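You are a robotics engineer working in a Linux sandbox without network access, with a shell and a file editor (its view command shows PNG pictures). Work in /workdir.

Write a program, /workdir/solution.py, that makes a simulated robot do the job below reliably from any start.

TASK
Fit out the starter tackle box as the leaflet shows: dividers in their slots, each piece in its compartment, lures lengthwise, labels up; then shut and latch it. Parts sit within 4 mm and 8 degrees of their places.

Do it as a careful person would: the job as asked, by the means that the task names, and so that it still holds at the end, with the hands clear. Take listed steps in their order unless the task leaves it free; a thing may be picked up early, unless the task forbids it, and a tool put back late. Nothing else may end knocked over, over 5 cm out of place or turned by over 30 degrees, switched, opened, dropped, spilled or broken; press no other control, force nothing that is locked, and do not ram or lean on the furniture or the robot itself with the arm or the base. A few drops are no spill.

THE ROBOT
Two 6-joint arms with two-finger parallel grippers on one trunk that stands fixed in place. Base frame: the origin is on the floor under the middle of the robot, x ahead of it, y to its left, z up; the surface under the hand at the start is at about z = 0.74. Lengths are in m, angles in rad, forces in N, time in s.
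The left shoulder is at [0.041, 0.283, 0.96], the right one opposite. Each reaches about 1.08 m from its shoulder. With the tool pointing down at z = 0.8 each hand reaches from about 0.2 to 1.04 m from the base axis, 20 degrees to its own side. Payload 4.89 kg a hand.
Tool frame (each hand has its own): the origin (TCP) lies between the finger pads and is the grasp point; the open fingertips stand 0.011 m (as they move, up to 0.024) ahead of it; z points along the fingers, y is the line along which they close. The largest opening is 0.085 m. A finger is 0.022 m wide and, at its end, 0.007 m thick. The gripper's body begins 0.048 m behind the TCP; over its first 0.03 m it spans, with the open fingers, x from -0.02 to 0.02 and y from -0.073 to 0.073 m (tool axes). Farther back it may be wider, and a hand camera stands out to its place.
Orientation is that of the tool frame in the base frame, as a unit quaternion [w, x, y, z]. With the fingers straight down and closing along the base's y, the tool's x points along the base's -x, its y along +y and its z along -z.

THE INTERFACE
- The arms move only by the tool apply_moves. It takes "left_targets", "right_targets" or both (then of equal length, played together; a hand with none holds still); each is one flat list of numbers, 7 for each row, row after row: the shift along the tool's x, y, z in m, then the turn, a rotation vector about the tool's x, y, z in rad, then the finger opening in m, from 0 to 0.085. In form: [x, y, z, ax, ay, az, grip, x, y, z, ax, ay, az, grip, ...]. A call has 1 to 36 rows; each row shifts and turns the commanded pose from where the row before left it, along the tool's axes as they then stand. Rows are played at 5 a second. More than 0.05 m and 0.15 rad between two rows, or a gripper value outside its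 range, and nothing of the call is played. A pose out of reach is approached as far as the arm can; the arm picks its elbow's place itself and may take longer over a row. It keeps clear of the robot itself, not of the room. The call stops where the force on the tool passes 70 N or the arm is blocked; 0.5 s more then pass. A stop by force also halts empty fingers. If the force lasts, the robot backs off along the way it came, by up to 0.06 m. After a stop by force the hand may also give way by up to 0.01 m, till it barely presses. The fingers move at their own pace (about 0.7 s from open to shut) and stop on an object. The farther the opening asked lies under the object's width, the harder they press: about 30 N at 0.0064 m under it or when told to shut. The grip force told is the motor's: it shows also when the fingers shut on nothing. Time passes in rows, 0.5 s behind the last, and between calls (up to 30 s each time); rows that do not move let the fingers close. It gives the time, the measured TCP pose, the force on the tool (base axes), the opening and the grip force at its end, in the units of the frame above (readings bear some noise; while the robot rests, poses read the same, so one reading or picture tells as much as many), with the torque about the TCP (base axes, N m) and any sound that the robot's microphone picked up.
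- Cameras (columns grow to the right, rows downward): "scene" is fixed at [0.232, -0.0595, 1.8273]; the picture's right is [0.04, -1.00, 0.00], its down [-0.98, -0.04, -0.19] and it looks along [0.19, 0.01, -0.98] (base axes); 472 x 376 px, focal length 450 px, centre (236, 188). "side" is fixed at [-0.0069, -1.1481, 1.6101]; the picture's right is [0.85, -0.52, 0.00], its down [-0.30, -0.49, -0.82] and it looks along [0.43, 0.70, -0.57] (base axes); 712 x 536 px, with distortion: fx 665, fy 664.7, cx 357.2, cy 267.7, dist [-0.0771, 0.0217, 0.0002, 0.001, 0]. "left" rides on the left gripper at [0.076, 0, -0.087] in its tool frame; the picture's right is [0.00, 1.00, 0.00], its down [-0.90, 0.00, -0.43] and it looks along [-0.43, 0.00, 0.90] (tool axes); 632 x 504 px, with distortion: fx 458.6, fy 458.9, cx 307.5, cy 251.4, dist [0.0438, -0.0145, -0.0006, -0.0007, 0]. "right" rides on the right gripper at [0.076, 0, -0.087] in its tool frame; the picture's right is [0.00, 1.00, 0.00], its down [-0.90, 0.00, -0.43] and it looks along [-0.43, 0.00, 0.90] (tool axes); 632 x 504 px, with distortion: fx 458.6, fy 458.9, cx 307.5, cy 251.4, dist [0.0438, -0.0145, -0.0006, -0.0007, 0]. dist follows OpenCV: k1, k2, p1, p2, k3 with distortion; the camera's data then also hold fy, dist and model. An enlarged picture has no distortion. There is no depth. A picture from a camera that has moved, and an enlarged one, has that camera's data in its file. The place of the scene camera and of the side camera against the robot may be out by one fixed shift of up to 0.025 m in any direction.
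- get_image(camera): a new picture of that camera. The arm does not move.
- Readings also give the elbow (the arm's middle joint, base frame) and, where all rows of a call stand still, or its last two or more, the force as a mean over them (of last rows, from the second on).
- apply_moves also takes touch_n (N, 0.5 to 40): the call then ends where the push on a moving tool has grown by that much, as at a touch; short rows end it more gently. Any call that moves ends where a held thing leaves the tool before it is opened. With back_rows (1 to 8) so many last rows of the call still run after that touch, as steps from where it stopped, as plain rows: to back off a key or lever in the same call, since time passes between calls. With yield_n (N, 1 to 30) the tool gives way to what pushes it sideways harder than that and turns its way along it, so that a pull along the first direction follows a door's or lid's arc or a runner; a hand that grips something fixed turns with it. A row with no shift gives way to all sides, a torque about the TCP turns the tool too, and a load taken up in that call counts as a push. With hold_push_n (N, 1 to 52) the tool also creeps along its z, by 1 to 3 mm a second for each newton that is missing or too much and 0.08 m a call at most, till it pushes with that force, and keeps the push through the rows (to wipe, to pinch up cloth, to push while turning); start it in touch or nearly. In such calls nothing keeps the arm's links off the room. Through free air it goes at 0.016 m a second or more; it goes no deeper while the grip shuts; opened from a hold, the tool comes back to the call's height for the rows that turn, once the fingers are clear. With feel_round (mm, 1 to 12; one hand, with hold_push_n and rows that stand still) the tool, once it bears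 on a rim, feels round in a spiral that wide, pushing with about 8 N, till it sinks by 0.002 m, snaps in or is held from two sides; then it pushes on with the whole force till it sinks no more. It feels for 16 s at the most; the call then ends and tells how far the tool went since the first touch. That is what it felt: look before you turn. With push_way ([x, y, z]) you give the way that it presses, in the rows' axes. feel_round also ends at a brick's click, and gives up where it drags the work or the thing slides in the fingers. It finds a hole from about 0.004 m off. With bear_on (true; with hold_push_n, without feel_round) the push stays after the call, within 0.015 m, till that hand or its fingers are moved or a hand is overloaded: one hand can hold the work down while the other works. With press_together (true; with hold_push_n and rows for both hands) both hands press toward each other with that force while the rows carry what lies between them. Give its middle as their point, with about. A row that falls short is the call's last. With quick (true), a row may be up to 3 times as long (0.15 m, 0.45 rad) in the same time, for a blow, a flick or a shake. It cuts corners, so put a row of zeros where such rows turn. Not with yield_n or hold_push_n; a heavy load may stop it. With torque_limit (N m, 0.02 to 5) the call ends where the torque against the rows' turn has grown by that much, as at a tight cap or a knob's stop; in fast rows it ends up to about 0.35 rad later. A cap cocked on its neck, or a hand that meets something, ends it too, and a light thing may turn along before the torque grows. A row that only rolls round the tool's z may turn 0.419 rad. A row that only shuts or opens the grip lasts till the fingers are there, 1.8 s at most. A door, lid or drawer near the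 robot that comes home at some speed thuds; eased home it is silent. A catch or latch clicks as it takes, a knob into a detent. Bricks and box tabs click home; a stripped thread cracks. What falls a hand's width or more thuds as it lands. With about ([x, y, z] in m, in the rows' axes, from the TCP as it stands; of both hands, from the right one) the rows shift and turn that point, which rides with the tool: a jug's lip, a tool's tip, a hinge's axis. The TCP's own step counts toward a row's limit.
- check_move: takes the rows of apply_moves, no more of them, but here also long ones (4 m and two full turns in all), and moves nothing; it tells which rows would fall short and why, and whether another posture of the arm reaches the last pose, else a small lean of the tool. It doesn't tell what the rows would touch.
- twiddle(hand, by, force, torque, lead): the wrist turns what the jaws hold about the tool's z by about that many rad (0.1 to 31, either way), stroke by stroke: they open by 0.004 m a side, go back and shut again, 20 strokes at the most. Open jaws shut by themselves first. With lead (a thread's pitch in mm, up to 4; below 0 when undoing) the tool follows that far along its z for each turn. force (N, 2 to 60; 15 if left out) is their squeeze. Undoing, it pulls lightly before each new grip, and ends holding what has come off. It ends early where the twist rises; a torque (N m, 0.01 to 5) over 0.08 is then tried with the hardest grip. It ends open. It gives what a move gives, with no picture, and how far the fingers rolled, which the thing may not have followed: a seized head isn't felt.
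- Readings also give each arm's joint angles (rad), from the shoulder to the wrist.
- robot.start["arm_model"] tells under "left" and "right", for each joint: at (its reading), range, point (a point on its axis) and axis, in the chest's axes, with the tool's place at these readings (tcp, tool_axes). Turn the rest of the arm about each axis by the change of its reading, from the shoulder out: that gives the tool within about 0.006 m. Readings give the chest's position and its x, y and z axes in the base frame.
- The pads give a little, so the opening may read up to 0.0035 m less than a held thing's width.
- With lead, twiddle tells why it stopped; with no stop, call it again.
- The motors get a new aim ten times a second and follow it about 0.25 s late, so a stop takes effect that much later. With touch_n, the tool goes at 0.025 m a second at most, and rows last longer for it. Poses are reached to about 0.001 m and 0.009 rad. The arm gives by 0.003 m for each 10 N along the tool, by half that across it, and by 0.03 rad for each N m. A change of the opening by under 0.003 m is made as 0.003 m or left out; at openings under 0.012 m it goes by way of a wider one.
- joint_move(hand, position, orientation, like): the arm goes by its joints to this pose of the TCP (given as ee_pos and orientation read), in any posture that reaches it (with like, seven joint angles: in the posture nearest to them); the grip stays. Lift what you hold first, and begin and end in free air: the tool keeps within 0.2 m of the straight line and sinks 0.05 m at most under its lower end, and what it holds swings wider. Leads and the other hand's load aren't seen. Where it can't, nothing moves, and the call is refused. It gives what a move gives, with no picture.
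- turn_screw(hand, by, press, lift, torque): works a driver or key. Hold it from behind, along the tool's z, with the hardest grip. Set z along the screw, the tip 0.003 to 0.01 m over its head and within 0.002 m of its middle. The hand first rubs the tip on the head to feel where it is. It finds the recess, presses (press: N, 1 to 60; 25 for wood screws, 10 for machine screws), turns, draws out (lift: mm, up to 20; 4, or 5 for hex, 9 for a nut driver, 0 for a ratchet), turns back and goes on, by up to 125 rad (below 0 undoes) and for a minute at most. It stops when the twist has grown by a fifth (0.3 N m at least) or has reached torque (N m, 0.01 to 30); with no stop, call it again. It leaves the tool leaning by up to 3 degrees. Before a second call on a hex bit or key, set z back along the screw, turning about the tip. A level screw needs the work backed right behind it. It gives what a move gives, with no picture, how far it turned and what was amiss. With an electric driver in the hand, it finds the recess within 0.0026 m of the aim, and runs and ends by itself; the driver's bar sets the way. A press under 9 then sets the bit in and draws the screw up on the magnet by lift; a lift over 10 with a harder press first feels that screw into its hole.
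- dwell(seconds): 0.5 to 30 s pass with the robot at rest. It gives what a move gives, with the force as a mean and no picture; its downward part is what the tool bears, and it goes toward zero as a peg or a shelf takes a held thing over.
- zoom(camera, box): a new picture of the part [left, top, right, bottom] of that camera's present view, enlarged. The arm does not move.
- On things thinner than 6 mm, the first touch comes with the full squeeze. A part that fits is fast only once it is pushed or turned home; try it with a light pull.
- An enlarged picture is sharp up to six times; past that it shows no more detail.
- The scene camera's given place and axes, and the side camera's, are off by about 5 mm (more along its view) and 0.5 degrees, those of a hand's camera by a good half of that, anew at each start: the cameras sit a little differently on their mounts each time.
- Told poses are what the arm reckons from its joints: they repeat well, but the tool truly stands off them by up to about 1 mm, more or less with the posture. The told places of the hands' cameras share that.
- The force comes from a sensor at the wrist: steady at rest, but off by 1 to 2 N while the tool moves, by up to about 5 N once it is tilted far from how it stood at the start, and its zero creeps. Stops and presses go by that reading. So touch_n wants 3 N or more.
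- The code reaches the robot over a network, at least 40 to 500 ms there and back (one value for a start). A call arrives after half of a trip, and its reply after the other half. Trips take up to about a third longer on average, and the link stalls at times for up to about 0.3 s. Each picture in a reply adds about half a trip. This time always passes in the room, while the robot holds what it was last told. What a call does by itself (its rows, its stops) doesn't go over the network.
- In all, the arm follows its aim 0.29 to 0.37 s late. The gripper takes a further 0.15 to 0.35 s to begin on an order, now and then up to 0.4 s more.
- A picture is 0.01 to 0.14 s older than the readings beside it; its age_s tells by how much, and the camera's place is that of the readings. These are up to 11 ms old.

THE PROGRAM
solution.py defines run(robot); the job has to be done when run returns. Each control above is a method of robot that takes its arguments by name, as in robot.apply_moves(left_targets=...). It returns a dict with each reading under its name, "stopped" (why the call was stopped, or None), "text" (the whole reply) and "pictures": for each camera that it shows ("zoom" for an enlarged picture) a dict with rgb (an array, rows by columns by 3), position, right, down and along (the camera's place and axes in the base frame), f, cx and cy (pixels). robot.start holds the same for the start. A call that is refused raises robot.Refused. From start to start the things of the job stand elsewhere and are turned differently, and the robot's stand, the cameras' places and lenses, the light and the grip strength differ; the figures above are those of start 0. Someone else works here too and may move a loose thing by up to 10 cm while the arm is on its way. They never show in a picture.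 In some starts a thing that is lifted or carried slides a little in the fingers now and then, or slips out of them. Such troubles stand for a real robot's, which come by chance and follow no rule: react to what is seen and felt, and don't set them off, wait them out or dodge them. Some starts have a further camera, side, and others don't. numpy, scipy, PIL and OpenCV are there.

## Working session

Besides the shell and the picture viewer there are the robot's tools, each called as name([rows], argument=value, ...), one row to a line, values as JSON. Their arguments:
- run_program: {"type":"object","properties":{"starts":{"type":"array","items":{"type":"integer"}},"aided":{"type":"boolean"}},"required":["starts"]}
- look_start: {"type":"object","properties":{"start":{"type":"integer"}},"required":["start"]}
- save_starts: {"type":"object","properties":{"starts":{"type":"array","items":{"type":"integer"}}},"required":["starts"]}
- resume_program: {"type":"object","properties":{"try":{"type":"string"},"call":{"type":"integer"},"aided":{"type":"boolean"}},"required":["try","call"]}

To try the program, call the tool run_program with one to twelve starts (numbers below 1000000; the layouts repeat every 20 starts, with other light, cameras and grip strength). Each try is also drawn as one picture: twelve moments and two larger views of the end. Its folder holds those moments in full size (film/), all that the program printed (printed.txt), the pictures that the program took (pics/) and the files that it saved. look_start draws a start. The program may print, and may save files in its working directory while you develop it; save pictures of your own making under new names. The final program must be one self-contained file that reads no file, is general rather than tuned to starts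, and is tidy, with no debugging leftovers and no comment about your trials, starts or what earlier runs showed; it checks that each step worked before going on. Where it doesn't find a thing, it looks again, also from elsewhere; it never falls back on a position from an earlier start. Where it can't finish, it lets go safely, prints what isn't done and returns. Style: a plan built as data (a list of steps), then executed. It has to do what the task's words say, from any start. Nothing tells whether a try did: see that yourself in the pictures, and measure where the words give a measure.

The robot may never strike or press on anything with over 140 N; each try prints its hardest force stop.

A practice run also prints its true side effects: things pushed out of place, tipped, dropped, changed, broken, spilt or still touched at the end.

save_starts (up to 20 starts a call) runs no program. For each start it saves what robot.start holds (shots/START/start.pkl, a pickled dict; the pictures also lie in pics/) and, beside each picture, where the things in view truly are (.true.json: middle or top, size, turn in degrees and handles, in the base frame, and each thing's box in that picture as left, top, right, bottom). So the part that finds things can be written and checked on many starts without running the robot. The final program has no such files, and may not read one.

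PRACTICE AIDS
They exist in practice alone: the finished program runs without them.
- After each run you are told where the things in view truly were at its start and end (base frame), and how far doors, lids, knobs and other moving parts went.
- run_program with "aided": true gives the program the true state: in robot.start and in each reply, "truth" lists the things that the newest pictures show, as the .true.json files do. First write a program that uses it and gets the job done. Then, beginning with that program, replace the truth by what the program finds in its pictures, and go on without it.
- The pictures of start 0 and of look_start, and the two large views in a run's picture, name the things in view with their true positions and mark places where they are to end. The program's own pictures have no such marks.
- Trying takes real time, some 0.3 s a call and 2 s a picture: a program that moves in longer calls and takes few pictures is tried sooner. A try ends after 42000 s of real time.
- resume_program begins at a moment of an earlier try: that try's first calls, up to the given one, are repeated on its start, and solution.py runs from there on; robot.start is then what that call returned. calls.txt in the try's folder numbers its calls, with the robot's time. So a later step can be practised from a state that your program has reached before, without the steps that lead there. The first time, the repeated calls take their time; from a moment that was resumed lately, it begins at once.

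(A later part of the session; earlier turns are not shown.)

```bash
cd /workdir && cat src/10_kin.py src/30_motion.py; wc -l runs/062_start357/calls.txt; ls runs/062_start357/pics | tail -8; tail -3 runs/062_start357/printed.txt; ls runs/062_start357/film
```

```text
# ---------------------------------------------------------------- reach and clearance

Block = namedtuple("Block", "name centre axes half")

BASE = np.array([0.06, -0.42, 0.96])
UPPER_ARM, FOREARM, WRIST_SIDE, WRIST_AHEAD, TOOL_LENGTH = 0.425, 0.392, 0.134, 0.100, 0.242
CAMERA_AT = np.array([0.076, 0.0, -0.087])
CAMERA_PITCH = np.arctan2(0.43, 0.90)
ROLL_LIMIT = 2.95


def mirror(hand):
    return np.array([1.0, 1.0 if hand == "right" else -1.0, 1.0])


def arm_shape(hand, poses):
    """For tool poses: the room left to the arm's limits (rad), the wrist's roll,
    and balls (x, y, z, radius) that cover the links."""
    flip = mirror(hand)
    axes = tool_axes(poses) * flip[:, None]
    x, z = axes[..., 0], axes[..., 2]
    wrist = poses[:, :3] * flip - TOOL_LENGTH * z - BASE
    span = np.maximum(np.hypot(wrist[:, 0], wrist[:, 1]), WRIST_SIDE)
    pan = np.arctan2(wrist[:, 1], wrist[:, 0]) - np.arcsin(WRIST_SIDE / span)
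    out = np.c_[unit(pan), np.zeros(len(pan))]
    side = np.cross([0, 0, 1], out)
    ahead = np.cross(z, side)
    square = np.linalg.norm(ahead, axis=1)
    ahead /= square[:, None] + 1e-9
    knuckle = wrist - WRIST_AHEAD * ahead
    far, high = (knuckle * out).sum(1), knuckle[:, 2]
    bend = np.arccos(np.clip((far ** 2 + high ** 2 - UPPER_ARM ** 2 - FOREARM ** 2)
                             / (2 * UPPER_ARM * FOREARM), -1, 1))
    lift = np.arctan2(far, high) - np.arctan2(FOREARM * np.sin(bend),
                                              UPPER_ARM + FOREARM * np.cos(bend))
    elbow = UPPER_ARM * (np.sin(lift)[:, None] * out + np.cos(lift)[:, None] * [0, 0, 1])
    roll = np.arctan2((np.cross(-ahead, x) * z).sum(1), (-ahead * x).sum(1))
    room = np.min([bend - 0.30, 2.75 - bend, ROLL_LIMIT - abs(roll), square - 0.35,
                   (span - 0.22) * 5], axis=0)
    links = [(0.138 * side, elbow + 0.138 * side, 0.070, 7),
             (elbow, knuckle - 0.127 * side, 0.058, 9),
             (knuckle - 0.127 * side, knuckle + 0.010 * side, 0.053, 4),
             (knuckle - 0.010 * ahead, wrist, 0.053, 4)]
    balls = [np.c_[(BASE + a + (b - a) * t) * flip, np.full(len(a), radius)]
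             for a, b, radius, count in links for t in np.linspace(0, 1, count)]
    return room, roll, np.stack(balls, 1)


def hand_shape(opening):
    """Balls (x, y, z, radius) in the tool frame that cover the gripper and its camera."""
    half, tip = opening / 2, finger_tip(opening)
    balls = [(0, 0, -0.085, 0.038), (0.079, 0, -0.097, 0.030), (0.052, 0, -0.115, 0.022),
             (-0.044, 0, -0.096, 0.030)]
    balls += [(0, 0, z, 0.043) for z in (-0.125, -0.160, -0.195)]
    balls += [(0, 0, z, 0.052) for z in (-0.230, -0.265)]
    for s in (-1, 1):
        knuckle = np.array([0, s * (half + 0.019), tip - 0.052, 0.013])
        crank = np.array([0, s * 0.056, -0.064 - 0.28 * opening, 0.016])
        balls += [knuckle + (crank - knuckle) * t for t in (0, 0.35, 0.7, 1)]
        balls += [(x, s * (half + 0.004), tip - z, 0.0045)
                  for x in (-0.007, 0.007) for z in (0.0045, 0.013, 0.021, 0.031)]
        balls += [(0, s * (half + 0.007), tip - z, 0.007) for z in (0.011, 0.021, 0.031)]
    return np.array(balls)


def placed(balls, poses):
    centres = poses[:, None, :3] + np.einsum("nij,kj->nki", tool_axes(poses), balls[:, :3])
    return np.dstack([centres, np.broadcast_to(balls[:, 3], centres.shape[:2])])


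def gap_to_block(balls, block):
    over = abs((balls[..., :3] - block.centre) @ block.axes) - block.half
    distance = np.linalg.norm(np.maximum(over, 0), axis=-1) + np.minimum(over.max(-1), 0)
    return (distance - balls[..., 3]).min(-1)


def gap_to_blocks(points, blocks):
    balls = np.concatenate([points, np.zeros_like(points[..., :1])], -1)
    return np.min([gap_to_block(balls, block) for block in blocks], axis=0)


def gap_between(balls, others):
    distance = np.linalg.norm(balls[..., None, :3] - others[..., None, :, :3], axis=-1)
    return (distance - balls[..., None, 3] - others[..., None, :, 3]).min((-1, -2))


def unwound(hand, tool):
    """The same pose with its yaw counted so that the wrist need not pass its stop."""
    flip = mirror(hand)[1]
    roll = arm_shape(hand, tool[None])[1][0]
    heading = flip * (np.arctan2(flip * tool[1] - BASE[1], tool[0] - BASE[0]) - 0.25 - roll)
    return np.r_[tool[:5], heading + wrap(tool[5] - heading)]


def looking_at(point, distance, yaw, pitch=0.0):
    """The pose that aims the hand's camera at a point, `pitch` off the vertical."""
    tool = pose([0, 0, 0], yaw, (CAMERA_PITCH - pitch) * unit(yaw))
    axes = tool_axes(tool)
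    along = axes @ [-np.sin(CAMERA_PITCH), 0, np.cos(CAMERA_PITCH)]
    return moved(tool, np.asarray(point) - distance * along - axes @ CAMERA_AT)


def upright_block(name, frame, low, high):
    low, high = np.array(low), np.array(high)
    return Block(name, frame.world((low + high) / 2), frame.axes, (high - low) / 2)


def lid_point(angle, u, along, above=0.0):
    """Box coordinates of a point `along` from the hinge and `above` the lid's middle plane."""
    c, s = np.cos(angle), np.sin(angle)
    return np.array([u, HINGE[0] - along * c + above * s, HINGE[1] + along * s + above * c])


def box_blocks(box, lid_angle):
    return [upright_block("box", box, [*-BOX_HALF - 0.002, 0], [*BOX_HALF + 0.002, RIM]),
            upright_block("latch", box, [-0.030, -0.129, 0], [0.030, -0.09, 0.032]),
            Block("lid", box.world(lid_point(lid_angle, 0, TAB_LENGTH / 2 + 0.008)),
                  box.axes @ turn([-lid_angle, 0, 0]), np.array([0.113, TAB_LENGTH / 2 - 0.008, 0.004]))]


def wall_blocks(box):
    """The box's walls and ribs one by one, for fingers that reach inside."""
    half_u, half_v = BOX_HALF - WALL / 2
    lines = (-half_v, -0.0305, 0.0305, half_v)
    walls = [([0, v], [half_u, WALL / 2]) for v in lines] + [([u, 0], [WALL / 2, half_v]) for u in (-half_u, half_u)]
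    walls += [([u, v], [0.003, 0.0045]) for u, v in product(SLOTS.values(), lines)]
    return [Block("wall", box.world([*middle, RIM / 2]), box.axes, np.array([*half, RIM / 2]))
            for middle, half in walls]


def leaflet_blocks(leaflet):
    """The sloping sheet, and the stand behind it in steps."""
    half, slope = LEAFLET_WIDTH / 2, turn([0, LEAFLET_LEAN, 0])
    sheet = Block("leaflet", leaflet.world(slope @ [0.004, 0, LEAFLET_HEIGHT / 2]), leaflet.axes @ slope,
                  np.array([0.006, half, LEAFLET_HEIGHT / 2]))
    return [sheet] + [upright_block("leaflet", leaflet, [z * np.tan(LEAFLET_LEAN), -half, 0], [0.17, half, z])
                      for z in (0.04, 0.10, 0.18, 0.26)]


def room_blocks(near_edge):
    room, far_edge = Frame(0, 0, 0), near_edge + TABLE_DEPTH
    return [upright_block("table", room, [near_edge, -2, -0.5], [2, 2, 0]),
            upright_block("shelf", room, [far_edge, -2, -0.5], [3, 2, 2])]


# ---------------------------------------------------------------- motion

NO_LOAD = np.zeros((0, 4))


class Arms:
    """Moves the hands through tool poses and keeps track of where they were told to be."""

    def __init__(self, robot):
        self.robot, self.reading = robot, robot.start
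        self.aim = {hand: self.measured(hand) for hand in HANDS}
        self.grip = {hand: min(0.085, self.gap(hand)) for hand in HANDS}
        self.load = dict.fromkeys(HANDS, NO_LOAD)

    def measured(self, hand):
        w, x, y, z = self.reading[hand + "_orientation"]
        axes = Rotation.from_quat([x, y, z, w]).as_matrix()
        return unwound(hand, pose_of(self.reading[hand + "_ee_pos"], axes))

    def gap(self, hand):
        return max(0.0, self.reading[hand + "_finger_gap"])

    def holds(self, hand):
        return self.gap(hand) > 0.0012 and self.reading[hand + "_finger_force"] > 6

    def force(self, hand):
        return np.array(self.reading[hand + "_wrist_force"])

    def weigh(self, hand):
        """The downward force on a hand at rest."""
        self.line(hand, self.aim[hand], rest=2)
        return -self.force(hand)[2]

    def shape(self, hand, poses, opening=None):
        """Room to the arm's limits, and the balls of the links and of the hand with its load.
        Opened wider, the hand has none."""
        room, _, links = arm_shape(hand, poses)
        opening = max(self.gap(hand), self.grip[hand]) if opening is None else opening
        load = self.load[hand] if opening < self.gap(hand) + 0.001 else NO_LOAD
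        return room, links, placed(np.r_[hand_shape(opening), load], poses)

    def clearance(self, hand, poses, blocks, opening=None, partner=None):
        """Least distance, for each pose, to the blocks and to the other arm (at `partner`,
        if given); negative where the pose is out of reach."""
        poses = np.atleast_2d(poses)
        other = other_hand(hand)
        room, links, tool = self.shape(hand, poses, opening)
        balls = np.concatenate([links, tool], 1)
        partner = self.aim[other] if partner is None else partner
        others = np.concatenate(self.shape(other, partner[None])[1:], 1)[0]
        gaps = [gap_to_block(balls, block) for block in blocks]
        gaps.append(gap_between(balls[:, balls[0, :, 3] > 0.006], others[others[:, 3] > 0.006]))
        gaps.append(gap_between(tool[:, :7], links[:, :14]) - 0.01)
        gaps.append(tool[..., 0].min(1) - 0.19)
        return np.where(room > 0, np.min(gaps, axis=0), room - 0.1)

    def play(self, paths, grips=None, rest=0, **options):
        """Plays the hands' poses, a row each, then `rest` still rows. A grip is one opening
        or one for each pose. Tells why it stopped, if it did."""
        count = max(len(path) for path in paths.values()) + rest
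        rows = {}
        for hand, path in paths.items():
            track = np.array([self.aim[hand], *path, *[path[-1]] * (count - len(path))])
            axes = tool_axes(track)
            shifts = np.einsum("nji,nj->ni", axes[:-1], np.diff(track[:, :3], axis=0))
            turns = Rotation.from_matrix(axes[:-1].transpose(0, 2, 1) @ axes[1:]).as_rotvec()
            openings = np.atleast_1d((grips or {}).get(hand, self.grip[hand]))
            self.grip[hand] = float(openings[-1])
            rows[hand] = np.c_[shifts, turns, np.pad(openings, (0, count - len(openings)), "edge")]
        for first in range(0, count, 36):
            targets = {hand + "_targets": rows[hand][first:first + 36].ravel().tolist()
                       for hand in rows}
            self.reading = self.robot.apply_moves(**targets, **options)
            if self.reading["stopped"]:
                break
        for hand, path in paths.items():
            self.settle(hand, path[-1])
        return self.reading["stopped"]

    def settle(self, hand, goal):
        """After a stop, or short of the goal, the aim is where the tool has got to."""
        here = self.measured(hand)
        here[5] = goal[5] + wrap(here[5] - goal[5]) if abs(wrap(here[5] - goal[5])) < 1 else here[5]
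        pressing = np.linalg.norm(self.force(hand)) > 4 and not self.reading["stopped"]
        self.aim[hand] = np.array(goal)
        if self.reading["stopped"] or np.linalg.norm((here - goal)[:3]) > (0.015 if pressing else 0.003):
            self.aim[hand][:3] = here[:3]
        if np.linalg.norm((here - goal)[3:]) > (0.1 if pressing else 0.02):
            self.aim[hand][3:] = here[3:]

    def line(self, hand, *goals, step=0.048, swing=0.145, grip=None, rest=0, **options):
        """Straight through the goals. Tells why it stopped, if it did."""
        path = between([self.aim[hand], *goals], step, swing)
        return self.play({hand: path}, None if grip is None else {hand: grip}, rest, **options)

    def set_grip(self, hand, opening):
        self.line(hand, self.aim[hand], grip=float(np.clip(opening, 0, 0.085)))

    def rise(self, hand, height, **options):
        return self.line(hand, moved(self.aim[hand], [0, 0, height]), **options)

    def feel_in(self, hand):
        """Presses down and feels round; tells whether what the hand holds has sunk in."""
        still = [0, 0, 0, 0, 0, 0, self.grip[hand]]
        self.reading = self.robot.apply_moves(**{hand + "_targets": still * 2}, hold_push_n=8, feel_round=3,
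                                              push_way=(-tool_axes(self.aim[hand])[2]).tolist())
        self.aim[hand][:3] = self.measured(hand)[:3]
        return bool(self.reading["stopped"])

    def route(self, hand, goal, blocks, opening=None, partner=None, start=None):
        """The shortest of some simple ways to the goal that keeps clear of everything."""
        start, goal = self.aim[hand] if start is None else start, unwound(hand, goal)
        ends = self.clearance(hand, np.array([start, goal]), blocks, opening, partner)
        if ends[1] < 0:
            return None

        def at(tool, z):
            return np.r_[tool[:2], max(z, tool[2]), tool[3:]]

        def upright(tool):
            return np.r_[tool[:3], 0, 0, tool[5]]

        def drawn_in(tool):
            return moved(tool, 0.1 * (BASE * mirror(hand) - tool[:3]))

        ways = [[start, goal]]
        for z in (0.88, 0.93, 0.98, 1.04, 1.10, 1.16):
            a, b = at(start, z), at(goal, z)
            ways += [[start, a, b, goal], [start, a, goal], [start, b, goal],
                     [start, at(drawn_in(start), z), b, goal], [start, a, at(drawn_in(goal), z), goal]]
            for x, y in product((0.42, 0.58), (-0.1, -0.3)):
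                hub = np.r_[x, y * mirror(hand)[1], z, 0, 0]
                ways += [[start, a, np.r_[hub, (a[5] + b[5]) / 2], b, goal],
                         [start, a, np.r_[hub, a[5]], np.r_[hub, b[5]], b, goal]]
            a, b = backed(start, 0.06), backed(goal, 0.06)
            ways.append([start, a, at(upright(a), z), at(upright(b), z), b, goal])
        ways.sort(key=lambda way: len(between(way)))
        for wanted in (0.03, 0.012, 0.005):
            for way in ways:
                track = between(way, 0.02, 0.1)
                near = np.linalg.norm((track[:, None] - [start, goal]) * [1, 1, 1, 0.1, 0.1, 0.1],
                                      axis=2)
                need = np.minimum(wanted, (ends - 0.002 + 0.15 * near).min(1))
                if (self.clearance(hand, track, blocks, opening, partner) >= need).all():
                    return way
        return None

    def travel(self, hand, way, grip, rest, near):
        if way is None:
            raise Trouble(f"no clear way for the {hand} hand")
        stopped = self.line(hand, *way[1:], grip=grip, rest=rest)
        if stopped or np.linalg.norm((self.aim[hand] - way[-1])[:3]) > near:
            raise Trouble(f"the {hand} hand did not get there: {stopped}")


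def other_hand(hand):
    return HANDS[hand == "left"]


390 runs/062_start357/calls.txt
442_left.json
442_left.png
444_left.json
444_left.png
447_left.json
447_left.png
449_left.json
449_left.png
make room round the divider 6: no fingertip can get onto the divider 6
stow divider 6: no hand can take the divider 6 where it seems to be
Not done: stow divider 6, stow leader spool, stow split shot tin, stow bead jar, stow hook tin, stow popper, stow green crankbait, stow purple crankbait, stow bobber, stow sinker, restore dividers, shut lid, latch
00_0s.png
01_43s.png
02_109s.png
03_154s.png
04_221s.png
05_374s.png
06_564s.png
07_966s.png
08_1186s.png
09_1419s.png
10_1778s.png
11_2034s.png
```

```bash
cd /workdir && cat src/28_fallen.py; cat dev/d3.py; sed -n 150,215p runs/062_start357/calls.txt | cut -c1-150
```

```text
# ---------------------------------------------------------------- finding a piece that has fallen

RADIAL = np.c_[circle(1, 28), np.zeros(28)]
# How much a piece's colours count beside its edges, and the least rating by which it is
# found; plain colours are the most easily mistaken.
COLOUR_WEIGHT = 0.4
LEAST_FALLEN = {"pink": 0.33, "blue": 0.52, "green": 0.52, "purple": 0.52, "red": 0.52,
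                "yellow": 0.6, "dark": 0.6, "white": 0.72}


def edges_of(picture, part, frame):
    """Points on the edges that a piece shows to a picture, and the directions across them."""
    if not part.rims:
        return silhouette(picture, frame.world(surface(part)))
    radial = np.tile(RADIAL, (len(part.rims), 1))
    radii, heights = np.repeat([rim[:2] for rim in part.rims], len(RADIAL), axis=0).T
    points = radial * radii[:, None] + heights[:, None] * UP
    sight = frame.local(picture.position) - points
    shown = ((sight * radial).sum(1) > 0) | (heights == part.height * (sight[0, 2] > 0))
    across = np.cross(np.cross(UP, radial), sight)[shown] @ frame.axes.T
    return frame.world(points[shown]), across / np.linalg.norm(across, axis=1, keepdims=True)


def skin_of(picture, part, frame):
    """The patches of a piece that a picture sees: colours, points, and each point's share."""
    if not part.rims:
        centre, (outline, _) = centre_of(part, frame), silhouette(picture, frame.world(surface(part)), 20)
        return [(part.colours, np.concatenate([centre + (outline - centre) * k for k in (0.4, 0.75)]),
                 np.full(40, 1 / 40))]
    patches = [(part.rims[0][2], 0.018 * RADIAL, -UP, 0.01),
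               (part.rims[-1][2], 0.018 * RADIAL + part.height * UP, UP, 0.01)]
    patches += [(colour, radius * RADIAL + (low + high) / 2 * UP, RADIAL, high - low)
                for (radius, low, colour), (_, high, _) in zip(part.rims, part.rims[1:])]
    sight = frame.local(picture.position) - part.height / 2 * UP
    areas = np.array([np.maximum(normal @ sight, np.zeros(len(RADIAL))) * size for *_, normal, size in patches])
    return [((colour,), frame.world(points[area > 0]), area[area > 0] / areas.sum())
            for (colour, points, *_), area in zip(patches, areas) if area.any()]


def rate_skin(picture, part, frame, changes):
    """For each change of the pose, from 0 to 1: do the piece's colours show?"""
    rating = 0
    for colours, points, shares in skin_of(picture, part, frame):
        tones, free = picture.tones(displaced(points, centre_of(part, frame), changes))
        rating = rating + (likeness(tones, *colours) * free) @ shares
    return rating


def rate_edges(picture, part, frame, changes, reach):
    """For each change of the pose: do the piece's edges show, and its colours between them?"""
    centre, (points, across) = centre_of(part, frame), edges_of(picture, part, frame)
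    along = np.cross(across, points - picture.position)
    along /= np.linalg.norm(along, axis=1, keepdims=True)
    logs, free = picture.sample(displaced(points + reach * np.array([across, -across, along, -along]), centre, changes))
    steps = np.linalg.norm(logs[:, ::2] - logs[:, 1::2], axis=-1)
    rating = seen_mean((steps[:, 0] - steps[:, 1]) / (steps.sum(1) + 0.3), free.all(1), 0.75)
    return rating + COLOUR_WEIGHT * rate_skin(picture, part, frame, changes)


class Ballot:
    """Lets a picture vote for the centres at which a piece may lie."""

    def __init__(self, picture, part, centres):
        self.picture, self.part = picture, part
        self.pixels = (picture.project(centres) / 2).astype(np.float32)
        slopes = cv2.Sobel(picture.logs, -1, 1, 0) + 1j * cv2.Sobel(picture.logs, -1, 0, 1)
        edges = (slopes ** 2).sum(-1) / ((abs(slopes) ** 2).sum(-1) + 0.5)
        layers = {"straight": edges.real, "slanting": edges.imag}
        for colours in [rim[2:] for rim in part.rims] or [part.colours]:
            layers[colours] = 0.7 * COLOUR_WEIGHT * likeness(tones_of(*picture.tint_of(picture.logs)), *colours)
        self.layers = {key: cv2.pyrDown(cv2.GaussianBlur(np.float32(layer * picture.free), (0, 0), 1.5))
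                       for key, layer in layers.items()}

    def votes(self, frame):
        """How well each centre suits the piece if it is turned as in `frame`."""
        project, votes = self.picture.project, 0
        edges, across = edges_of(self.picture, self.part, frame)
        ways = (project(edges + 1e-4 * across) - project(edges)) @ [1, 1j]
        ways = (ways / abs(ways)) ** 2 / len(ways)
        for key, points, weights in [("straight", edges, ways.real), ("slanting", edges, ways.imag),
                                     *skin_of(self.picture, self.part, frame)]:
            cells = np.round((project(points) - project(centre_of(self.part, frame))) / 2).astype(int)
            reach = abs(cells).max()
            kernel = np.zeros((2 * reach + 1,) * 2)
            np.add.at(kernel, tuple((cells + reach).T[::-1]), weights)
            votes = votes + cv2.filter2D(self.layers[key], -1, kernel, borderType=cv2.BORDER_CONSTANT)
        return cv2.remap(votes, self.pixels, None, cv2.INTER_LINEAR)


def attitude(yaw, tilt):
    """Axes whose x is raised by `tilt` and whose y stays level."""
    return spin(yaw) @ turn([0, -tilt, 0])


def attitudes(part):
    """A coarse choice of the ways in which a piece may be turned."""
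    if part.kind == "lure":
        return [attitude(yaw, tilt) for yaw in np.arange(24) * np.pi / 12 for tilt in (-0.8, -0.4, 0, 0.4, 0.8)]
    return [attitude(yaw, tilt) for tilt in ALL_ROUND[:7 if part.rims else 1]
            for yaw in np.linspace(0, 2 * np.pi, max(1, round(16 * np.sin(tilt))), endpoint=False)]


def underside(part, axes):
    """How far under its centre a part reaches when it is turned so."""
    return -((surface(part) - part.height / 2 * UP) @ axes[2]).min()


def likely_poses(pictures, part, place, solids):
    """The poses round a place, outside the solid things, for which the pictures vote most:
    of all, and of each tilt."""
    floor = Frame(*place.xy, 0)
    centres = np.stack([floor.world(grid(0.08, 0.08, 0.002, z)).reshape(-1, 3) for z in np.arange(0.008, 0.06, 0.003)])
    clear = gap_to_blocks(centres[..., None, :], solids) > part.height / 2 - 0.004
    ballots, poses = [Ballot(picture, part, centres) for picture in pictures], []
    for axes in attitudes(part):
        votes = sum(ballot.votes(frame_about(part, floor.world(0.025 * UP), axes)) for ballot in ballots)
        votes *= clear & (centres[..., 2] > TABLE + underside(part, axes) - 0.004)
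        for _ in range(4 if part.kind == "ball" else 1):
            centre = centres.reshape(-1, 3)[votes.argmax()]
            poses.append((votes.max(), frame_about(part, centre, axes)))
            votes[np.linalg.norm(centres - centre, axis=-1) < 0.01] = 0
    frames = [frame for _, frame in sorted(poses, key=lambda entry: -entry[0])]
    best_of_tilt = {tuple(np.round(frame.axes[2], 2)): frame for frame in reversed(frames)}
    return list(dict.fromkeys([*frames[:5], *best_of_tilt.values()]))


def label_rating(pictures, part, frame):
    """How well a tin's label shows; middling if it is turned away from all the pictures."""
    facing = [picture for picture in pictures if frame.local(picture.position)[2] > 0.04]
    return fit_part(facing, part, frame, LOOSE / 3, rate_label)[1] if facing else 0.35


def hooks_rating(picture, part, frame, side):
    """How well the shank of the tail hook shows, as a thin line, on one side of a lure."""
    along = np.linspace(-0.032, -0.019, 14) - (part.length - 0.073) / 5
    lines = np.broadcast_arrays(along, side * np.arange(0.0085, 0.0166, 0.0004)[:, None], part.height / 2)
    logs, free = picture.sample(frame.world(np.stack(lines, -1)))
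    logs = logs.mean(1)
    return free.all() * np.sqrt(max(((logs[3:-3] - logs[:-6]) * (logs[3:-3] - logs[6:])).sum(1).max(), 0))


def squared_up(part, frame, ground):
    """The same pose without the turns that make no difference, and lying flat or on edge
    if it nearly does. `ground` tells the level of what is under a place."""
    x, _, z = frame.axes.T
    centre = centre_of(part, frame)
    yaw, tilt = (np.arctan2(-z[1], -z[0]), np.arccos(z[2])) if part.rims else (frame.yaw, np.arcsin(x[2]))
    square = attitude(yaw, np.round(tilt / (np.pi / 2)) * np.pi / 2)
    level = TABLE + ground(Frame(*centre[:2], 0))
    lowest, sunk = level + underside(part, square), centre[2] < level + underside(part, frame.axes) - 0.004
    if abs(wrap(4 * tilt)) < (1.75 if sunk else 1) and centre[2] < lowest + 0.004:
        return frame_about(part, np.r_[centre[:2], lowest], square)
    return frame_about(part, centre, attitude(yaw, tilt))


def cuts_box(part, frame, solids):
    """Whether a tin would reach into a wall of the box or through a divider."""
    walls = [block for block in solids if block.name in ("wall", *DIVIDERS)]
    return bool(part.rims) and gap_to_blocks(inside(part, frame, 0.8), walls) < 0


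def is_plausible(pictures, part, frame, solids):
    """A piece shows some of its colours, and is not inside something else."""
    colours = np.mean([rate_skin(picture, part, frame, np.zeros((1, 6))) for picture in pictures])
    clear = gap_to_blocks(centre_of(part, frame)[None], solids) > part.height / 2 - 0.005
    return colours > 0.2 and clear and not cuts_box(part, frame, solids)


def fit_fallen(pictures, part, place, solids, ground):
    """A piece near a place, however it lies: the piece with its hooks on the side on which
    they show, and its pose or else None."""
    def fit(start):
        return fit_part(pictures, body, start, [0.005] * 3 + [0.3 * (part.kind != "ball")] * 3, rate_edges)

    body = shaded(part)._replace(axis=0.0)
    fits = [found for found in map(fit, likely_poses(pictures, body, place, solids))
            if is_plausible(pictures, body, found[0], solids)]
    frame, rating = max(fits, key=lambda found: found[1], default=(None, 0))
    if rating < LEAST_FALLEN[part.colours[0]]:
        return part, None
    if part.rims:
        fits = (frame, rating), fit(changed(body, frame, np.r_[0, 0, 0, np.pi * frame.axes[:, 0]]))
        frame, _ = max(fits, key=lambda found: found[1] + 0.5 * label_rating(pictures, body, found[0]))
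    frame = squared_up(body, frame, ground)
    if part.kind == "lure":
        side = max((-1, 1), key=lambda side: sum(hooks_rating(picture, body, frame, side) for picture in pictures))
        part = part._replace(axis=-side * abs(part.axis))
    return part, frame_of(frame.world([0, -part.axis, 0]), frame.axes)


_put=Job.put; DROPPED=set()
def _dropping(self):
    name,h=self.grasp[:2]; a=self.arms
    rng=np.random.default_rng(int(abs(self.leaflet.xy[0])*1e7)+len(DROPPED))
    if name in DROPPED or name not in WHICH: return _put(self)
    DROPPED.add(name); self.park(other_hand(h)); rooms=self.release_rooms(self.grasp)
    tb=max(rooms,key=lambda k:rooms[k]-.001*abs(self.over_place(k,.09)[5]-a.aim[h][5]))
    goal=self.over_place(tb,.094); way=a.route(h,goal,self.blocks())
    if way is None: return _put(self)
    track=between(way,.004,.012); over=[k for k,t in enumerate(track) if self.box.covers(t[:3],BOX_HALF-.005)]
    k=int(rng.choice(over)); at=track[k]; path=between(way); j=int(np.linalg.norm(path-at,axis=1).argmin())
    a.play({h:np.array([*path[:max(j,1)],*between([path[max(j,1)-1],at])])}); a.set_grip(h,.008); a.line(h,a.aim[h],rest=3)
    a.load[h]=NO_LOAD; self.picture(h); D=[t for t in self.raw if t['name']=='divider' and not any(n!=name and np.linalg.norm(centre_of(DIVIDER,f)-t['centre'])<.004 for n,f in self.seen.items())]
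    for t in D: print(self.now(),'DROP',name,'box',self.box.local(t['centre'])*1e3,'tilt',t['tilt'],'yaw %.0f'%np.degrees(wrap(np.radians(t['yaw'])-self.box.yaw)),'from',self.box.local(at[:3])*1e3)
    below=Frame(*at[:2],at[5]); self.lose(name,below.shifted(0,0,0,self.ground(below)),True); self.forget_load(); raise Trouble(f'dropped {name}')
Job.put=_dropping; WHICH=DIVIDERS
PLAN[4:]=[]; ROUNDS=1
150 290.1 s apply_moves
151 291.4 s apply_moves
152 294.3 s apply_moves
153 296.3 s apply_moves
154 297.4 s apply_moves
155 304.7 s apply_moves
156 304.9 s get_image
157 311.5 s apply_moves
158 311.7 s get_image
159 313.6 s apply_moves
160 315.1 s apply_moves
161 316.9 s apply_moves
162 318.6 s apply_moves
163 320.2 s apply_moves
164 321.9 s apply_moves
165 323.5 s apply_moves
166 325.6 s apply_moves
167 325.8 s get_image
168 329.4 s apply_moves
169 329.6 s get_image
170 337.6 s apply_moves
171 337.8 s get_image
172 341.4 s apply_moves
173 341.6 s get_image
174 374.4 s apply_moves
175 393.8 s apply_moves
176 394.0 s get_image
177 397.6 s apply_moves
178 397.8 s get_image
179 401.4 s apply_moves
180 401.6 s get_image
181 405.2 s apply_moves
182 405.4 s get_image
183 433.3 s apply_moves
184 458.4 s apply_moves
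185 458.6 s get_image
186 462.2 s apply_moves
187 462.4 s get_image
188 470.5 s apply_moves
189 470.6 s get_image
190 474.2 s apply_moves
191 474.4 s get_image
192 503.6 s apply_moves
193 521.6 s apply_moves
194 521.8 s get_image
195 525.4 s apply_moves
196 525.6 s get_image
197 533.7 s apply_moves
198 533.9 s get_image
199 537.5 s apply_moves
200 537.7 s get_image
201 563.9 s apply_moves
202 584.3 s apply_moves
203 584.5 s get_image
204 588.2 s apply_moves
205 588.4 s get_image
206 596.4 s apply_moves
207 596.6 s get_image
208 600.2 s apply_moves
209 600.4 s get_image
210 626.1 s apply_moves
211 652.7 s apply_moves
212 652.9 s get_image
213 656.6 s apply_moves
214 656.8 s get_image
215 660.4 s apply_moves
```

```bash
cd /workdir && python3 -c "
from PIL import Image
import glob,json
fs=['442','444','447','449']
ims=[Image.open(f'runs/062_start357/pics/{f}_left.png').convert('RGB') for f in fs]
W,H=ims[0].size
m=Image.new('RGB',(2*W,2*H))
for k,i in enumerate(ims): m.paste(i,((k%2)*W,(k//2)*H))
m.save('/tmp/m.png')
"; cat runs/062_start357/pics/449_left.json | head -c 900; ls shots | head -30; cat tools.py | head -40
```

```text
{"position": [0.5466, 0.2906, 0.938], "right": [0.9955, 0.0953, -0.0011], "down": [0.0799, -0.8277, 0.5556], "along": [0.052, -0.5531, -0.8315], "f": 458.6, "cx": 307.5, "cy": 251.4, "fy": 458.9, "dist": [0.0438, -0.0145, -0.0006, -0.0007, 0], "model": "radial", "age_s": 0.045}0
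1
10
11
12
13
14
15
16
17
18
19
2
3
4
5
6
7
8
9
import pickle, json, numpy as np, cv2
from PIL import Image
def start(i): return pickle.load(open(f'/workdir/shots/{i}/start.pkl','rb'))
def truth(i,c='scene'): return json.load(open(f'/workdir/shots/{i}/pics/000_{c}.true.json'))['things']
def sheet(ims,cols,path,scale=1):
    h=max(i.shape[0] for i in ims); w=max(i.shape[1] for i in ims)
    rows=(len(ims)+cols-1)//cols
    S=np.zeros((rows*h,cols*w,3),np.uint8)
    for k,i in enumerate(ims):
        if i.ndim==2: i=np.dstack([i]*3)
        S[k//cols*h:k//cols*h+i.shape[0],k%cols*w:k%cols*w+i.shape[1]]=i
    if scale!=1: S=cv2.resize(S,None,fx=scale,fy=scale,interpolation=cv2.INTER_CUBIC if scale>1 else cv2.INTER_AREA)
    Image.fromarray(S).save(path)
def loadlog(run):
    import glob
    return pickle.load(open(glob.glob(f'/workdir/runs/{run}*/log.pkl')[0],'rb'))
def pics(run): return [(n,list(r['pictures'].values())[0],r) for n,r in loadlog(run) if r['pictures']]
def Rz(a): return np.array([[np.cos(a),-np.sin(a),0],[np.sin(a),np.cos(a),0],[0,0,1]])
def ray(p,uv):
    if 'dist' in p and p['dist'] is not None:
        K=np.array([[p['f'],0,p['cx']],[0,p.get('fy',p['f']),p['cy']],[0,0,1]])
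        x,y=cv2.undistortPoints(np.array([[uv]],float),K,np.array(p['dist']))[0,0]
    else: x,y=(uv[0]-p['cx'])/p['f'],(uv[1]-p['cy'])/p['f']
    d=p['along']+x*p['right']+y*p['down']; return d/np.linalg.norm(d)
def onz(p,uv,z):
    d=ray(p,uv); return p['position']+d*(z-p['position'][2])/d[2]
def tri(*obs):
    A=np.zeros((3,3));b=np.zeros(3)
    for p,uv in obs:
        d=ray(p,uv); M=np.eye(3)-np.outer(d,d); A+=M; b+=M@p['position']
    return np.linalg.solve(A,b)
def proj(p,P):
    d=np.asarray(P,float)-p['position']; z=d@p['along']; x=d@p['right']/z; y=d@p['down']/z
    if p.get('dist') is not None:
        k1,k2,p1,p2,k3=p['dist']; r=np.minimum(x*x+y*y,1.5); g=1+k1*r+k2*r*r
        x,y=x*g+2*p1*x*y+p2*(r+2*x*x),y*g+p1*(r+2*y*y)+2*p2*x*y
    return np.stack([p['cx']+p['f']*x,p['cy']+p.get('fy',p['f'])*y],-1)
def ortho(p,z,x0=1.3,x1=.1,y0=.8,y1=-.9,res=.004):
    X,Y=np.meshgrid(np.arange(x0,x1,-res),np.arange(y0,y1,-res),indexing='ij')
    uv=proj(p,np.dstack([X,Y,X*0+z])).astype(np.float32)
```

View /tmp/m.png

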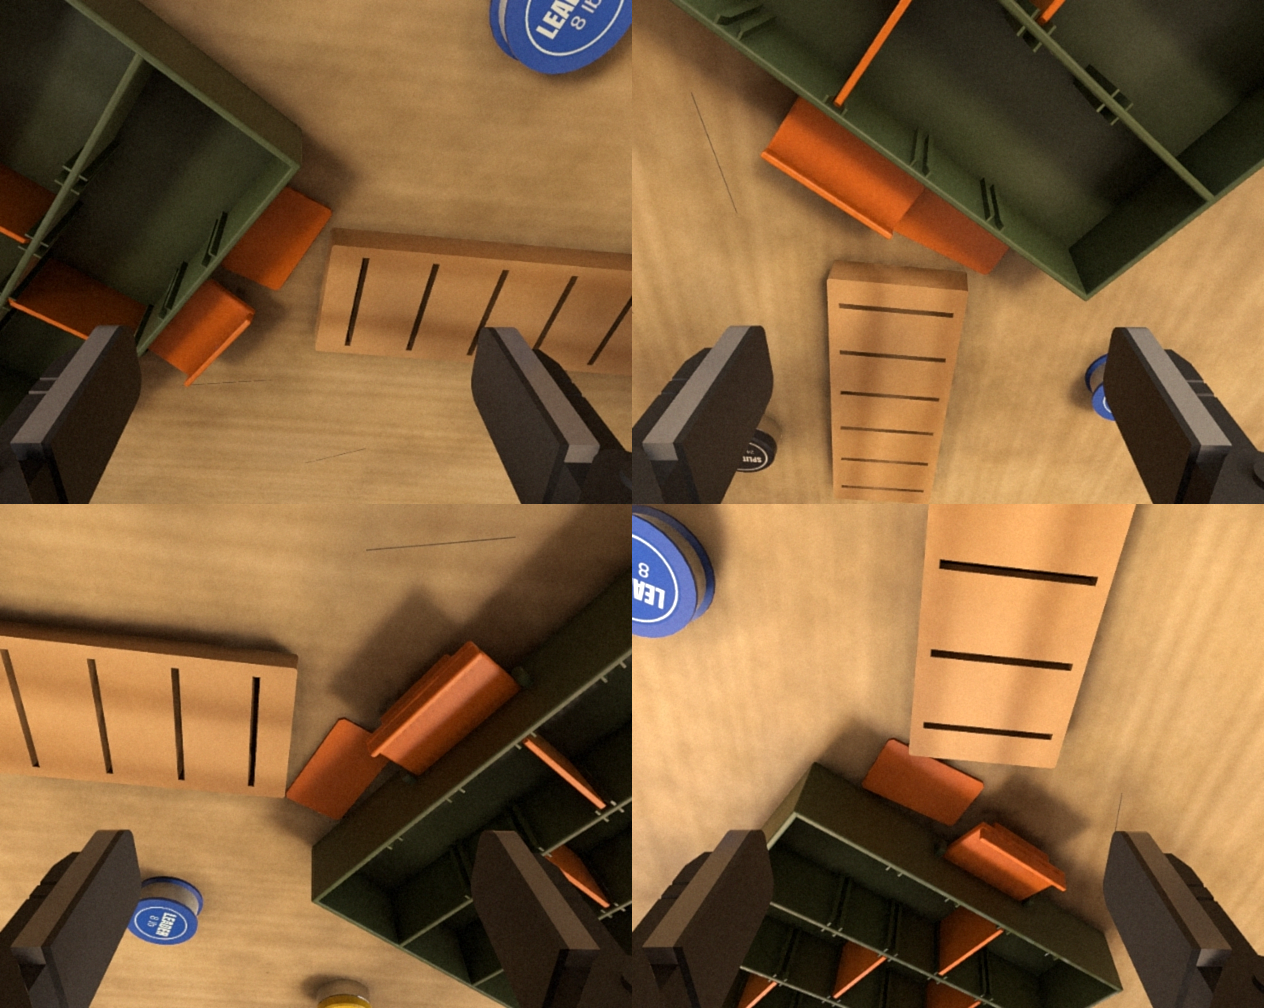

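```bash
cd /workdir && for d in runs/*; do s=${d##*start}; if [ $((s%20)) = 17 ] && [ -f $d/room.pkl ]; then echo $d; fi; done; cat src/26_close.py | sed -n 1,269p
```

```text
runs/022_start117
runs/023_start157
runs/031_start237
runs/038_start257
# ---------------------------------------------------------------- fitting a part closely

# The least rating, and the least share of its colour, by which a part is recognised.
LEAST_FIT = {"tin": (0.3, 0.2), "lure": (0.45, 0.4), "ball": (0.58, 0.3), "divider": (0.4, 0.45)}
# A search in all six ways that a pose can be off.
LOOSE = np.array([0.006] * 3 + [0.2] * 3)


def circle(radius, count=24):
    return radius * unit(np.arange(count) * 2 * np.pi / count)


def surface(part):
    """Points on a part's outside (a lure's without its hooks and lip), in its own frame."""
    half = np.array([part.length, part.width, part.height]) / 2
    if part.kind == "divider":
        points = np.array(list(product((-1, 1), repeat=3))) * half
    elif part.kind == "tin":
        points = np.array([[x, y, z] for x, y in circle(half[0]) for z in (-half[2], half[2])])
    elif part.kind == "ball":
        points = half[[0, 0, 0]] * [[x, y, np.sin(up)]
                                    for up in np.linspace(-1.5, 1.5, 21) for x, y in circle(np.cos(up))]
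    else:
        places, radii = np.array(LURE_BODIES[part.length]) / 1000
        points = np.array([[x, y + part.axis, z * half[2] / radii.max()]
                           for x, radius in zip(places, radii) for y, z in circle(radius, 16)])
    return points + [0, 0, half[2]]


def inside(part, frame, share=1.0):
    """Points from a part's centre out to that share of the way to its outside."""
    centre = centre_of(part, frame)
    return (centre + (frame.world(surface(part)) - centre) * np.linspace(0.1, share, 12)[:, None, None]).reshape(-1, 3)


def silhouette(picture, points, count=56):
    """Evenly spread points of a convex body's outline, and the outward directions there."""
    pixels = picture.project(points).astype(np.float32)
    corners = cv2.convexHull(pixels, returnPoints=False).ravel()
    corners = np.r_[corners, corners[0]]
    run = np.r_[0, np.cumsum(np.linalg.norm(np.diff(pixels[corners], axis=0), axis=1))]
    spots = (np.arange(count) + 0.5) * run[-1] / count
    outline = np.stack([np.interp(spots, run, points[corners, axis]) for axis in range(3)], -1)
    sides = np.diff(points[corners], axis=0)[np.clip(np.searchsorted(run, spots) - 1, 0, len(run) - 2)]
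    outward = np.cross(sides, outline - picture.position)
    return outline, outward / (np.linalg.norm(outward, axis=1, keepdims=True) + 1e-12)


def displaced(points, centre, changes):
    """The points under each of several shifts and turns about the centre."""
    spun = np.einsum("nij,...j->n...i", turn(changes[:, 3:]), points - centre)
    return centre + spun + changes[:, :3].reshape(-1, *[1] * (points.ndim - 1), 3)


def changed(part, frame, change):
    return frame_about(part, centre_of(part, frame) + change[:3], turn(change[3:]) @ frame.axes)


def seen_mean(values, free, least=0.6):
    """The mean over what is in view, lowered if that is less than the share `least`."""
    return (values * free).sum(-1) / np.maximum(free.sum(-1), least * free.shape[-1])


def colour_step(picture, part, inner, outer):
    """How clearly the part's colour ends between pairs of points (1 is clear), and
    whether both are in view."""
    tint, light, free = picture.tints(np.stack([inner, outer]))
    off = np.min([np.linalg.norm(tint - TINTS[colour], axis=-1) for colour in part.colours], axis=0)
    step = (off[1] - off[0]) / (off[1] + off[0] + 0.15) + part.relief * (light[0] - light[1])
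    return step / (0.4 + part.relief / 2), free.all(0)


def rate_outline(picture, part, frame, changes, reach):
    """For each change of the pose, from -1 to 1: does the part's colour end at its outline?"""
    outline, outward = silhouette(picture, frame.world(surface(part)))
    inner, outer = (displaced(outline + out * outward, centre_of(part, frame), changes)
                    for out in (-min(reach, 0.4 * part.width), reach))
    step, free = colour_step(picture, part, inner, outer)
    return seen_mean(np.clip(step, -1, 1), free)


def rate_label(picture, part, frame, changes, _):
    """For each change of the pose, from -1 to 1: does the label's ring show?"""
    probes = frame.world([np.c_[circle(part.ring + more, 40), np.full(40, part.height)]
                          for more in (0, -0.0011, 0.0011)])
    _, light, free = picture.tints(displaced(probes, centre_of(part, frame), changes))
    light = -light if "yellow" in part.colours else light
    return seen_mean(np.clip((light[:, 0] - light[:, 1:].max(1)) / 0.25, -0.3, 1), free.all(1))


def rate_border(picture, part, frame, changes, reach):
    """For each change of the pose, from -1 to 1: does the lid's white border show?"""
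    corners = np.array([[-1, 1], [-1, -1], [1, -1], [1, 1]]) * (BOX_HALF - 0.002)
    corners = frame.world(np.c_[corners, np.full(4, 0.75 * part.height)])
    sides = np.repeat(np.diff(corners, axis=0), 16, axis=0)
    border = np.repeat(corners[:3], 16, axis=0) + sides * np.tile(np.linspace(0.03, 0.97, 16), 3)[:, None]
    across = np.cross(sides, border - picture.position)
    across *= (0.003 + reach) / np.linalg.norm(across, axis=1, keepdims=True)
    probes = border + np.array([0, -1, 1])[:, None, None] * across
    tint, light, free = picture.tints(displaced(probes, centre_of(part, frame), changes))
    white = light - np.linalg.norm(tint, axis=-1)
    rating = np.clip((white[:, 0] - np.maximum(white[:, 1:].max(1), -0.9)) / 0.25, -0.3, 1)
    return seen_mean(rating, free.all(1), 0.25)


def fit_part(pictures, part, frame, spread, rate=rate_outline):
    """The pose near `frame` that fits the pictures best, and its rating. `spread` bounds
    the search: shifts along and turns about the base's axes."""
    chance, spread = np.random.default_rng(0), np.array(spread, float)
    for count in (2500, 600, 400, 300, 200, 200):
        changes = chance.uniform(-1, 1, (count, 6)) * spread
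        changes[0] = 0
        reach = np.clip(0.4 * spread[0], 0.0008, 0.003)
        ratings = np.mean([rate(picture, part, frame, changes, reach) for picture in pictures], axis=0)
        best = changes[np.argsort(-ratings)[:1 if count > 200 else 4]].mean(0)
        frame = changed(part, frame, best)
        spread /= 2.2
    return frame, ratings.max()


def polish(pictures, part, frame, spread):
    """Brings a part's outline onto the nearest edges of its colour, by least squares."""
    spread = np.array(spread, float)
    for reach in (0.003, 0.002, 0.0012, 0.0012):
        offsets, slopes, wanted = np.linspace(-reach, reach, 31), [], []
        for picture in pictures:
            outline, outward = silhouette(picture, frame.world(surface(part)), 100)
            probes = outline + offsets[:, None, None] * outward
            step, free = colour_step(picture, part, probes - 0.0006 * outward, probes + 0.0006 * outward)
            peak = np.maximum(step - 0.6 * step.max(0), 0) + 1e-9
            weight = np.clip(2 * step.max(0) - 0.5, 0, 1) * free.all(0) / 4e-4
            slopes.append(np.c_[outward, np.cross(outline - centre_of(part, frame), outward)] * weight[:, None])
            wanted.append(offsets @ peak / peak.sum(0) * weight)
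        slopes, wanted = np.concatenate(slopes) * spread, np.concatenate(wanted)
        fit = least_squares(lambda share: np.r_[slopes @ share - wanted, share], np.zeros(6), loss="cauchy")
        frame = changed(part, frame, fit.x * spread)
    return frame


def rating_of(pictures, part, frame):
    return np.mean([rate_outline(picture, part, frame, np.zeros((1, 6)), 0.001) for picture in pictures])


def colour_share(picture, part, frame):
    """How much of what shows of the part has its colour."""
    centre = centre_of(part, frame)
    outline, _ = silhouette(picture, frame.world(surface(part)))
    tones, free = picture.tones(np.concatenate([centre + (outline - centre) * k for k in (0.5, 0.7)]))
    return seen_mean(likeness(tones, *part.colours), free)


def fit_upright(pictures, part, frame, reach):
    """Fits a part that stands or lies the right way up: its pose and the rating."""
    spread = [reach, reach, 0, 0, 0, {"lure": 25 * reach, "divider": 12 * reach}.get(part.kind, 0)]
    starts = [frame, frame.shifted(0, 2 * part.axis, np.pi)] if part.kind == "lure" else [frame]
    rate = {"tin": rate_label, "ball": rate_edges}.get(part.kind, rate_outline)
    return max((fit_part(pictures, part, start, spread, rate) for start in starts), key=lambda fit: fit[1])


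def shaded(part):
    """How a piece looks on the box's dark floor, where orange dividers tint what is white."""
    return part._replace(colours=("cream",) if part.colours == ("white",) else part.colours, relief=0.8)


def recognise(pictures, part, frame, reach):
    """The pose of a part that is the right way up within reach of `frame`, else None."""
    frame, rating = fit_upright(pictures, part, frame, reach)
    share = np.mean([colour_share(picture, part, frame) for picture in pictures])
    least_rating, least_share = LEAST_FIT[part.kind]
    return frame if rating > least_rating and share > least_share else None


def carve(pictures, part, place):
    """The biggest lump of space round a place that has the part's colour from all sides."""
    points = np.stack([place.world(grid(0.09, 0.09, 0.002, z - place.level)) for z in np.arange(0, 0.08, 0.002)])
    views = [picture.tones(points) for picture in pictures]
    against = sum((1 - likeness(tones, *part.colours)) * free for tones, free in views)
    lumps, _ = ndimage.label((against < 0.5) & (sum(free * 1 for _, free in views) > 1))
    return points[lumps == 1 + np.bincount(lumps.ravel(), minlength=2)[1:].argmax()]


def heading_of(points):
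    """The yaw along which the points spread most."""
    x, y = np.linalg.eigh(np.cov(points[:, :2].T))[1][:, 1]
    return np.arctan2(y, x)


def fit_divider(pictures, lump, level):
    """A divider's pose however it lies, from the lump that shows it; else None. Most likely it
    lies flat: on what is `level` over the table, or caught between walls where the lump is widest."""
    def flat(centre, yaw, z=TABLE + level + DIVIDER.width / 2):
        return frame_about(DIVIDER, np.r_[centre[:2], z], spin(yaw) @ turn([np.pi / 2, 0, 0]))

    centre, axes = lump.mean(0), np.linalg.eigh(np.cov(lump.T))[1][:, [2, 0, 1]]
    axes *= np.linalg.det(axes)
    (widest, _), = Counter(lump[:, 2]).most_common(1)
    layer = lump[lump[:, 2] == widest]
    starts = [(frame_about(DIVIDER, centre, axes @ turn([roll, 0, 0])), LOOSE, 0.0) for roll in ALL_ROUND[:6]]
    starts += [(flat(layer.mean(0), yaw, widest), LOOSE * [1, 1, 1, 0.3, 0.3, 1], 0.0)
               for yaw in heading_of(layer) + ALL_ROUND[:4:3]]
    starts.append((flat(centre, np.arctan2(axes[1, 0], axes[0, 0])), LOOSE * [1, 1, 0, 0, 0, 1], 0.08))
    best = (0.0, None)
    for start, spread, favour in starts:
        frame, _ = fit_part(pictures, GLARING, start, 2 * spread)
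        frame = polish(pictures, GLARING, polish(pictures, GLARING, frame, spread), spread)
        rating, centre = rating_of(pictures, GLARING, frame) + favour, centre_of(DIVIDER, frame)
        if rating > max(best[0], 0.5 + favour) and centre[2] > TABLE + level - 0.003:
            axes = frame.axes * ([1, 1, 1] if frame.axes[2, 2] > 0 else [-1, 1, -1])
            frame = frame_about(DIVIDER, centre, axes if axes[2, 1] > 0 else axes * [-1, -1, 1])
            nearly_flat = frame.axes[2, 1] > 0.995 and centre[2] < TABLE + level + 0.005
            best = rating, flat(centre, frame.yaw) if nearly_flat else frame
    return best[1]


def slot_error(picture, place):
    """How far from where it belongs a divider's top edge shows, at the worse of its ends."""
    side = np.copysign(DIVIDER.width / 2, -place.local(picture.position)[1])
    edge = place.world([[along, side, DIVIDER.height] for along in np.linspace(-0.023, 0.023, 16)])
    outward = np.cross(place.axes[:, 0], edge - picture.position)
    outward /= np.linalg.norm(outward, axis=1, keepdims=True) * np.sign(side)
    offsets = np.arange(-0.008, 0.008, 0.0002)
    logs, free = picture.sample(edge + offsets[:, None, None] * outward)
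    # Lightness counts too, because the edge may glare.
    orange = np.exp(logs - picture.table) @ [1, -0.6, 0]
    fading = -ndimage.gaussian_filter1d(orange, 2, axis=0, order=1)
    halves = seen_mean(fading.reshape(-1, 2, 8), free.reshape(-1, 2, 8), 0.5)
    return abs(offsets[halves.argmax(0)]).max() if halves.max(0).min() > 0.015 else np.inf


def foot_offset(picture, held):
    """How far along its length a held divider's foot shows from where it should be; 0 if unclear."""
    side = np.sign(held.local(picture.position)[0])
    offsets = np.arange(-0.01, 0.01, 0.0002)
    corner = np.array([[side * DIVIDER.length / 2, across, 0.002] for across in np.linspace(-0.002, 0.002, 9)])
    logs, _ = picture.sample(held.world(corner + offsets[:, None, None] * [1, 0, 0]))
    orange = (np.exp(logs - picture.table) @ [1, -1, 0]).max(1)
    fading = -side * ndimage.gaussian_filter1d(orange, 2, order=1)
    return offsets[fading.argmax()] if fading.max() > 0.02 else 0.0


def lid_frame(box, angle):
    centre = box.world(lid_point(angle, 0, HINGE[0]))
    return frame_about(LID, centre, box.axes @ turn([-angle, 0, 0]))


def lid_rating(picture, box, angle):
    """How well the lid shows at about that angle."""
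    spread = [0.004, 0.004, 0.004, 0.04, 0.04, 0.04]
    return fit_part([picture], LID, lid_frame(box, angle), spread, rate_border)[1]


def fit_shut_box(picture, box, reach):
    """The shut box's pose from its lid, else None."""
    lid, rating = fit_part([picture], LID, lid_frame(box, 0.0), [reach, reach, 0, 0, 0, 4 * reach], rate_border)
    return Frame(*lid.xy, lid.yaw) if rating > 0.6 else None


def shows(picture, points, *colours):
    """The share of the points that have one of the colours."""
    tones, free = picture.tones(points)
    return seen_mean(likeness(tones, *colours), free)


def is_latched(picture, box):
    hook, flap = (box.world(grid(0.02, 0.001, 0.001, z).reshape(-1, 3) + [0, v, 0])
                  for v, z in ((-0.091, 0.047), (-0.119, 0.018)))
    return shows(picture, hook, "orange", "overexposed orange") > 0.5 > shows(picture, flap, "orange")
```

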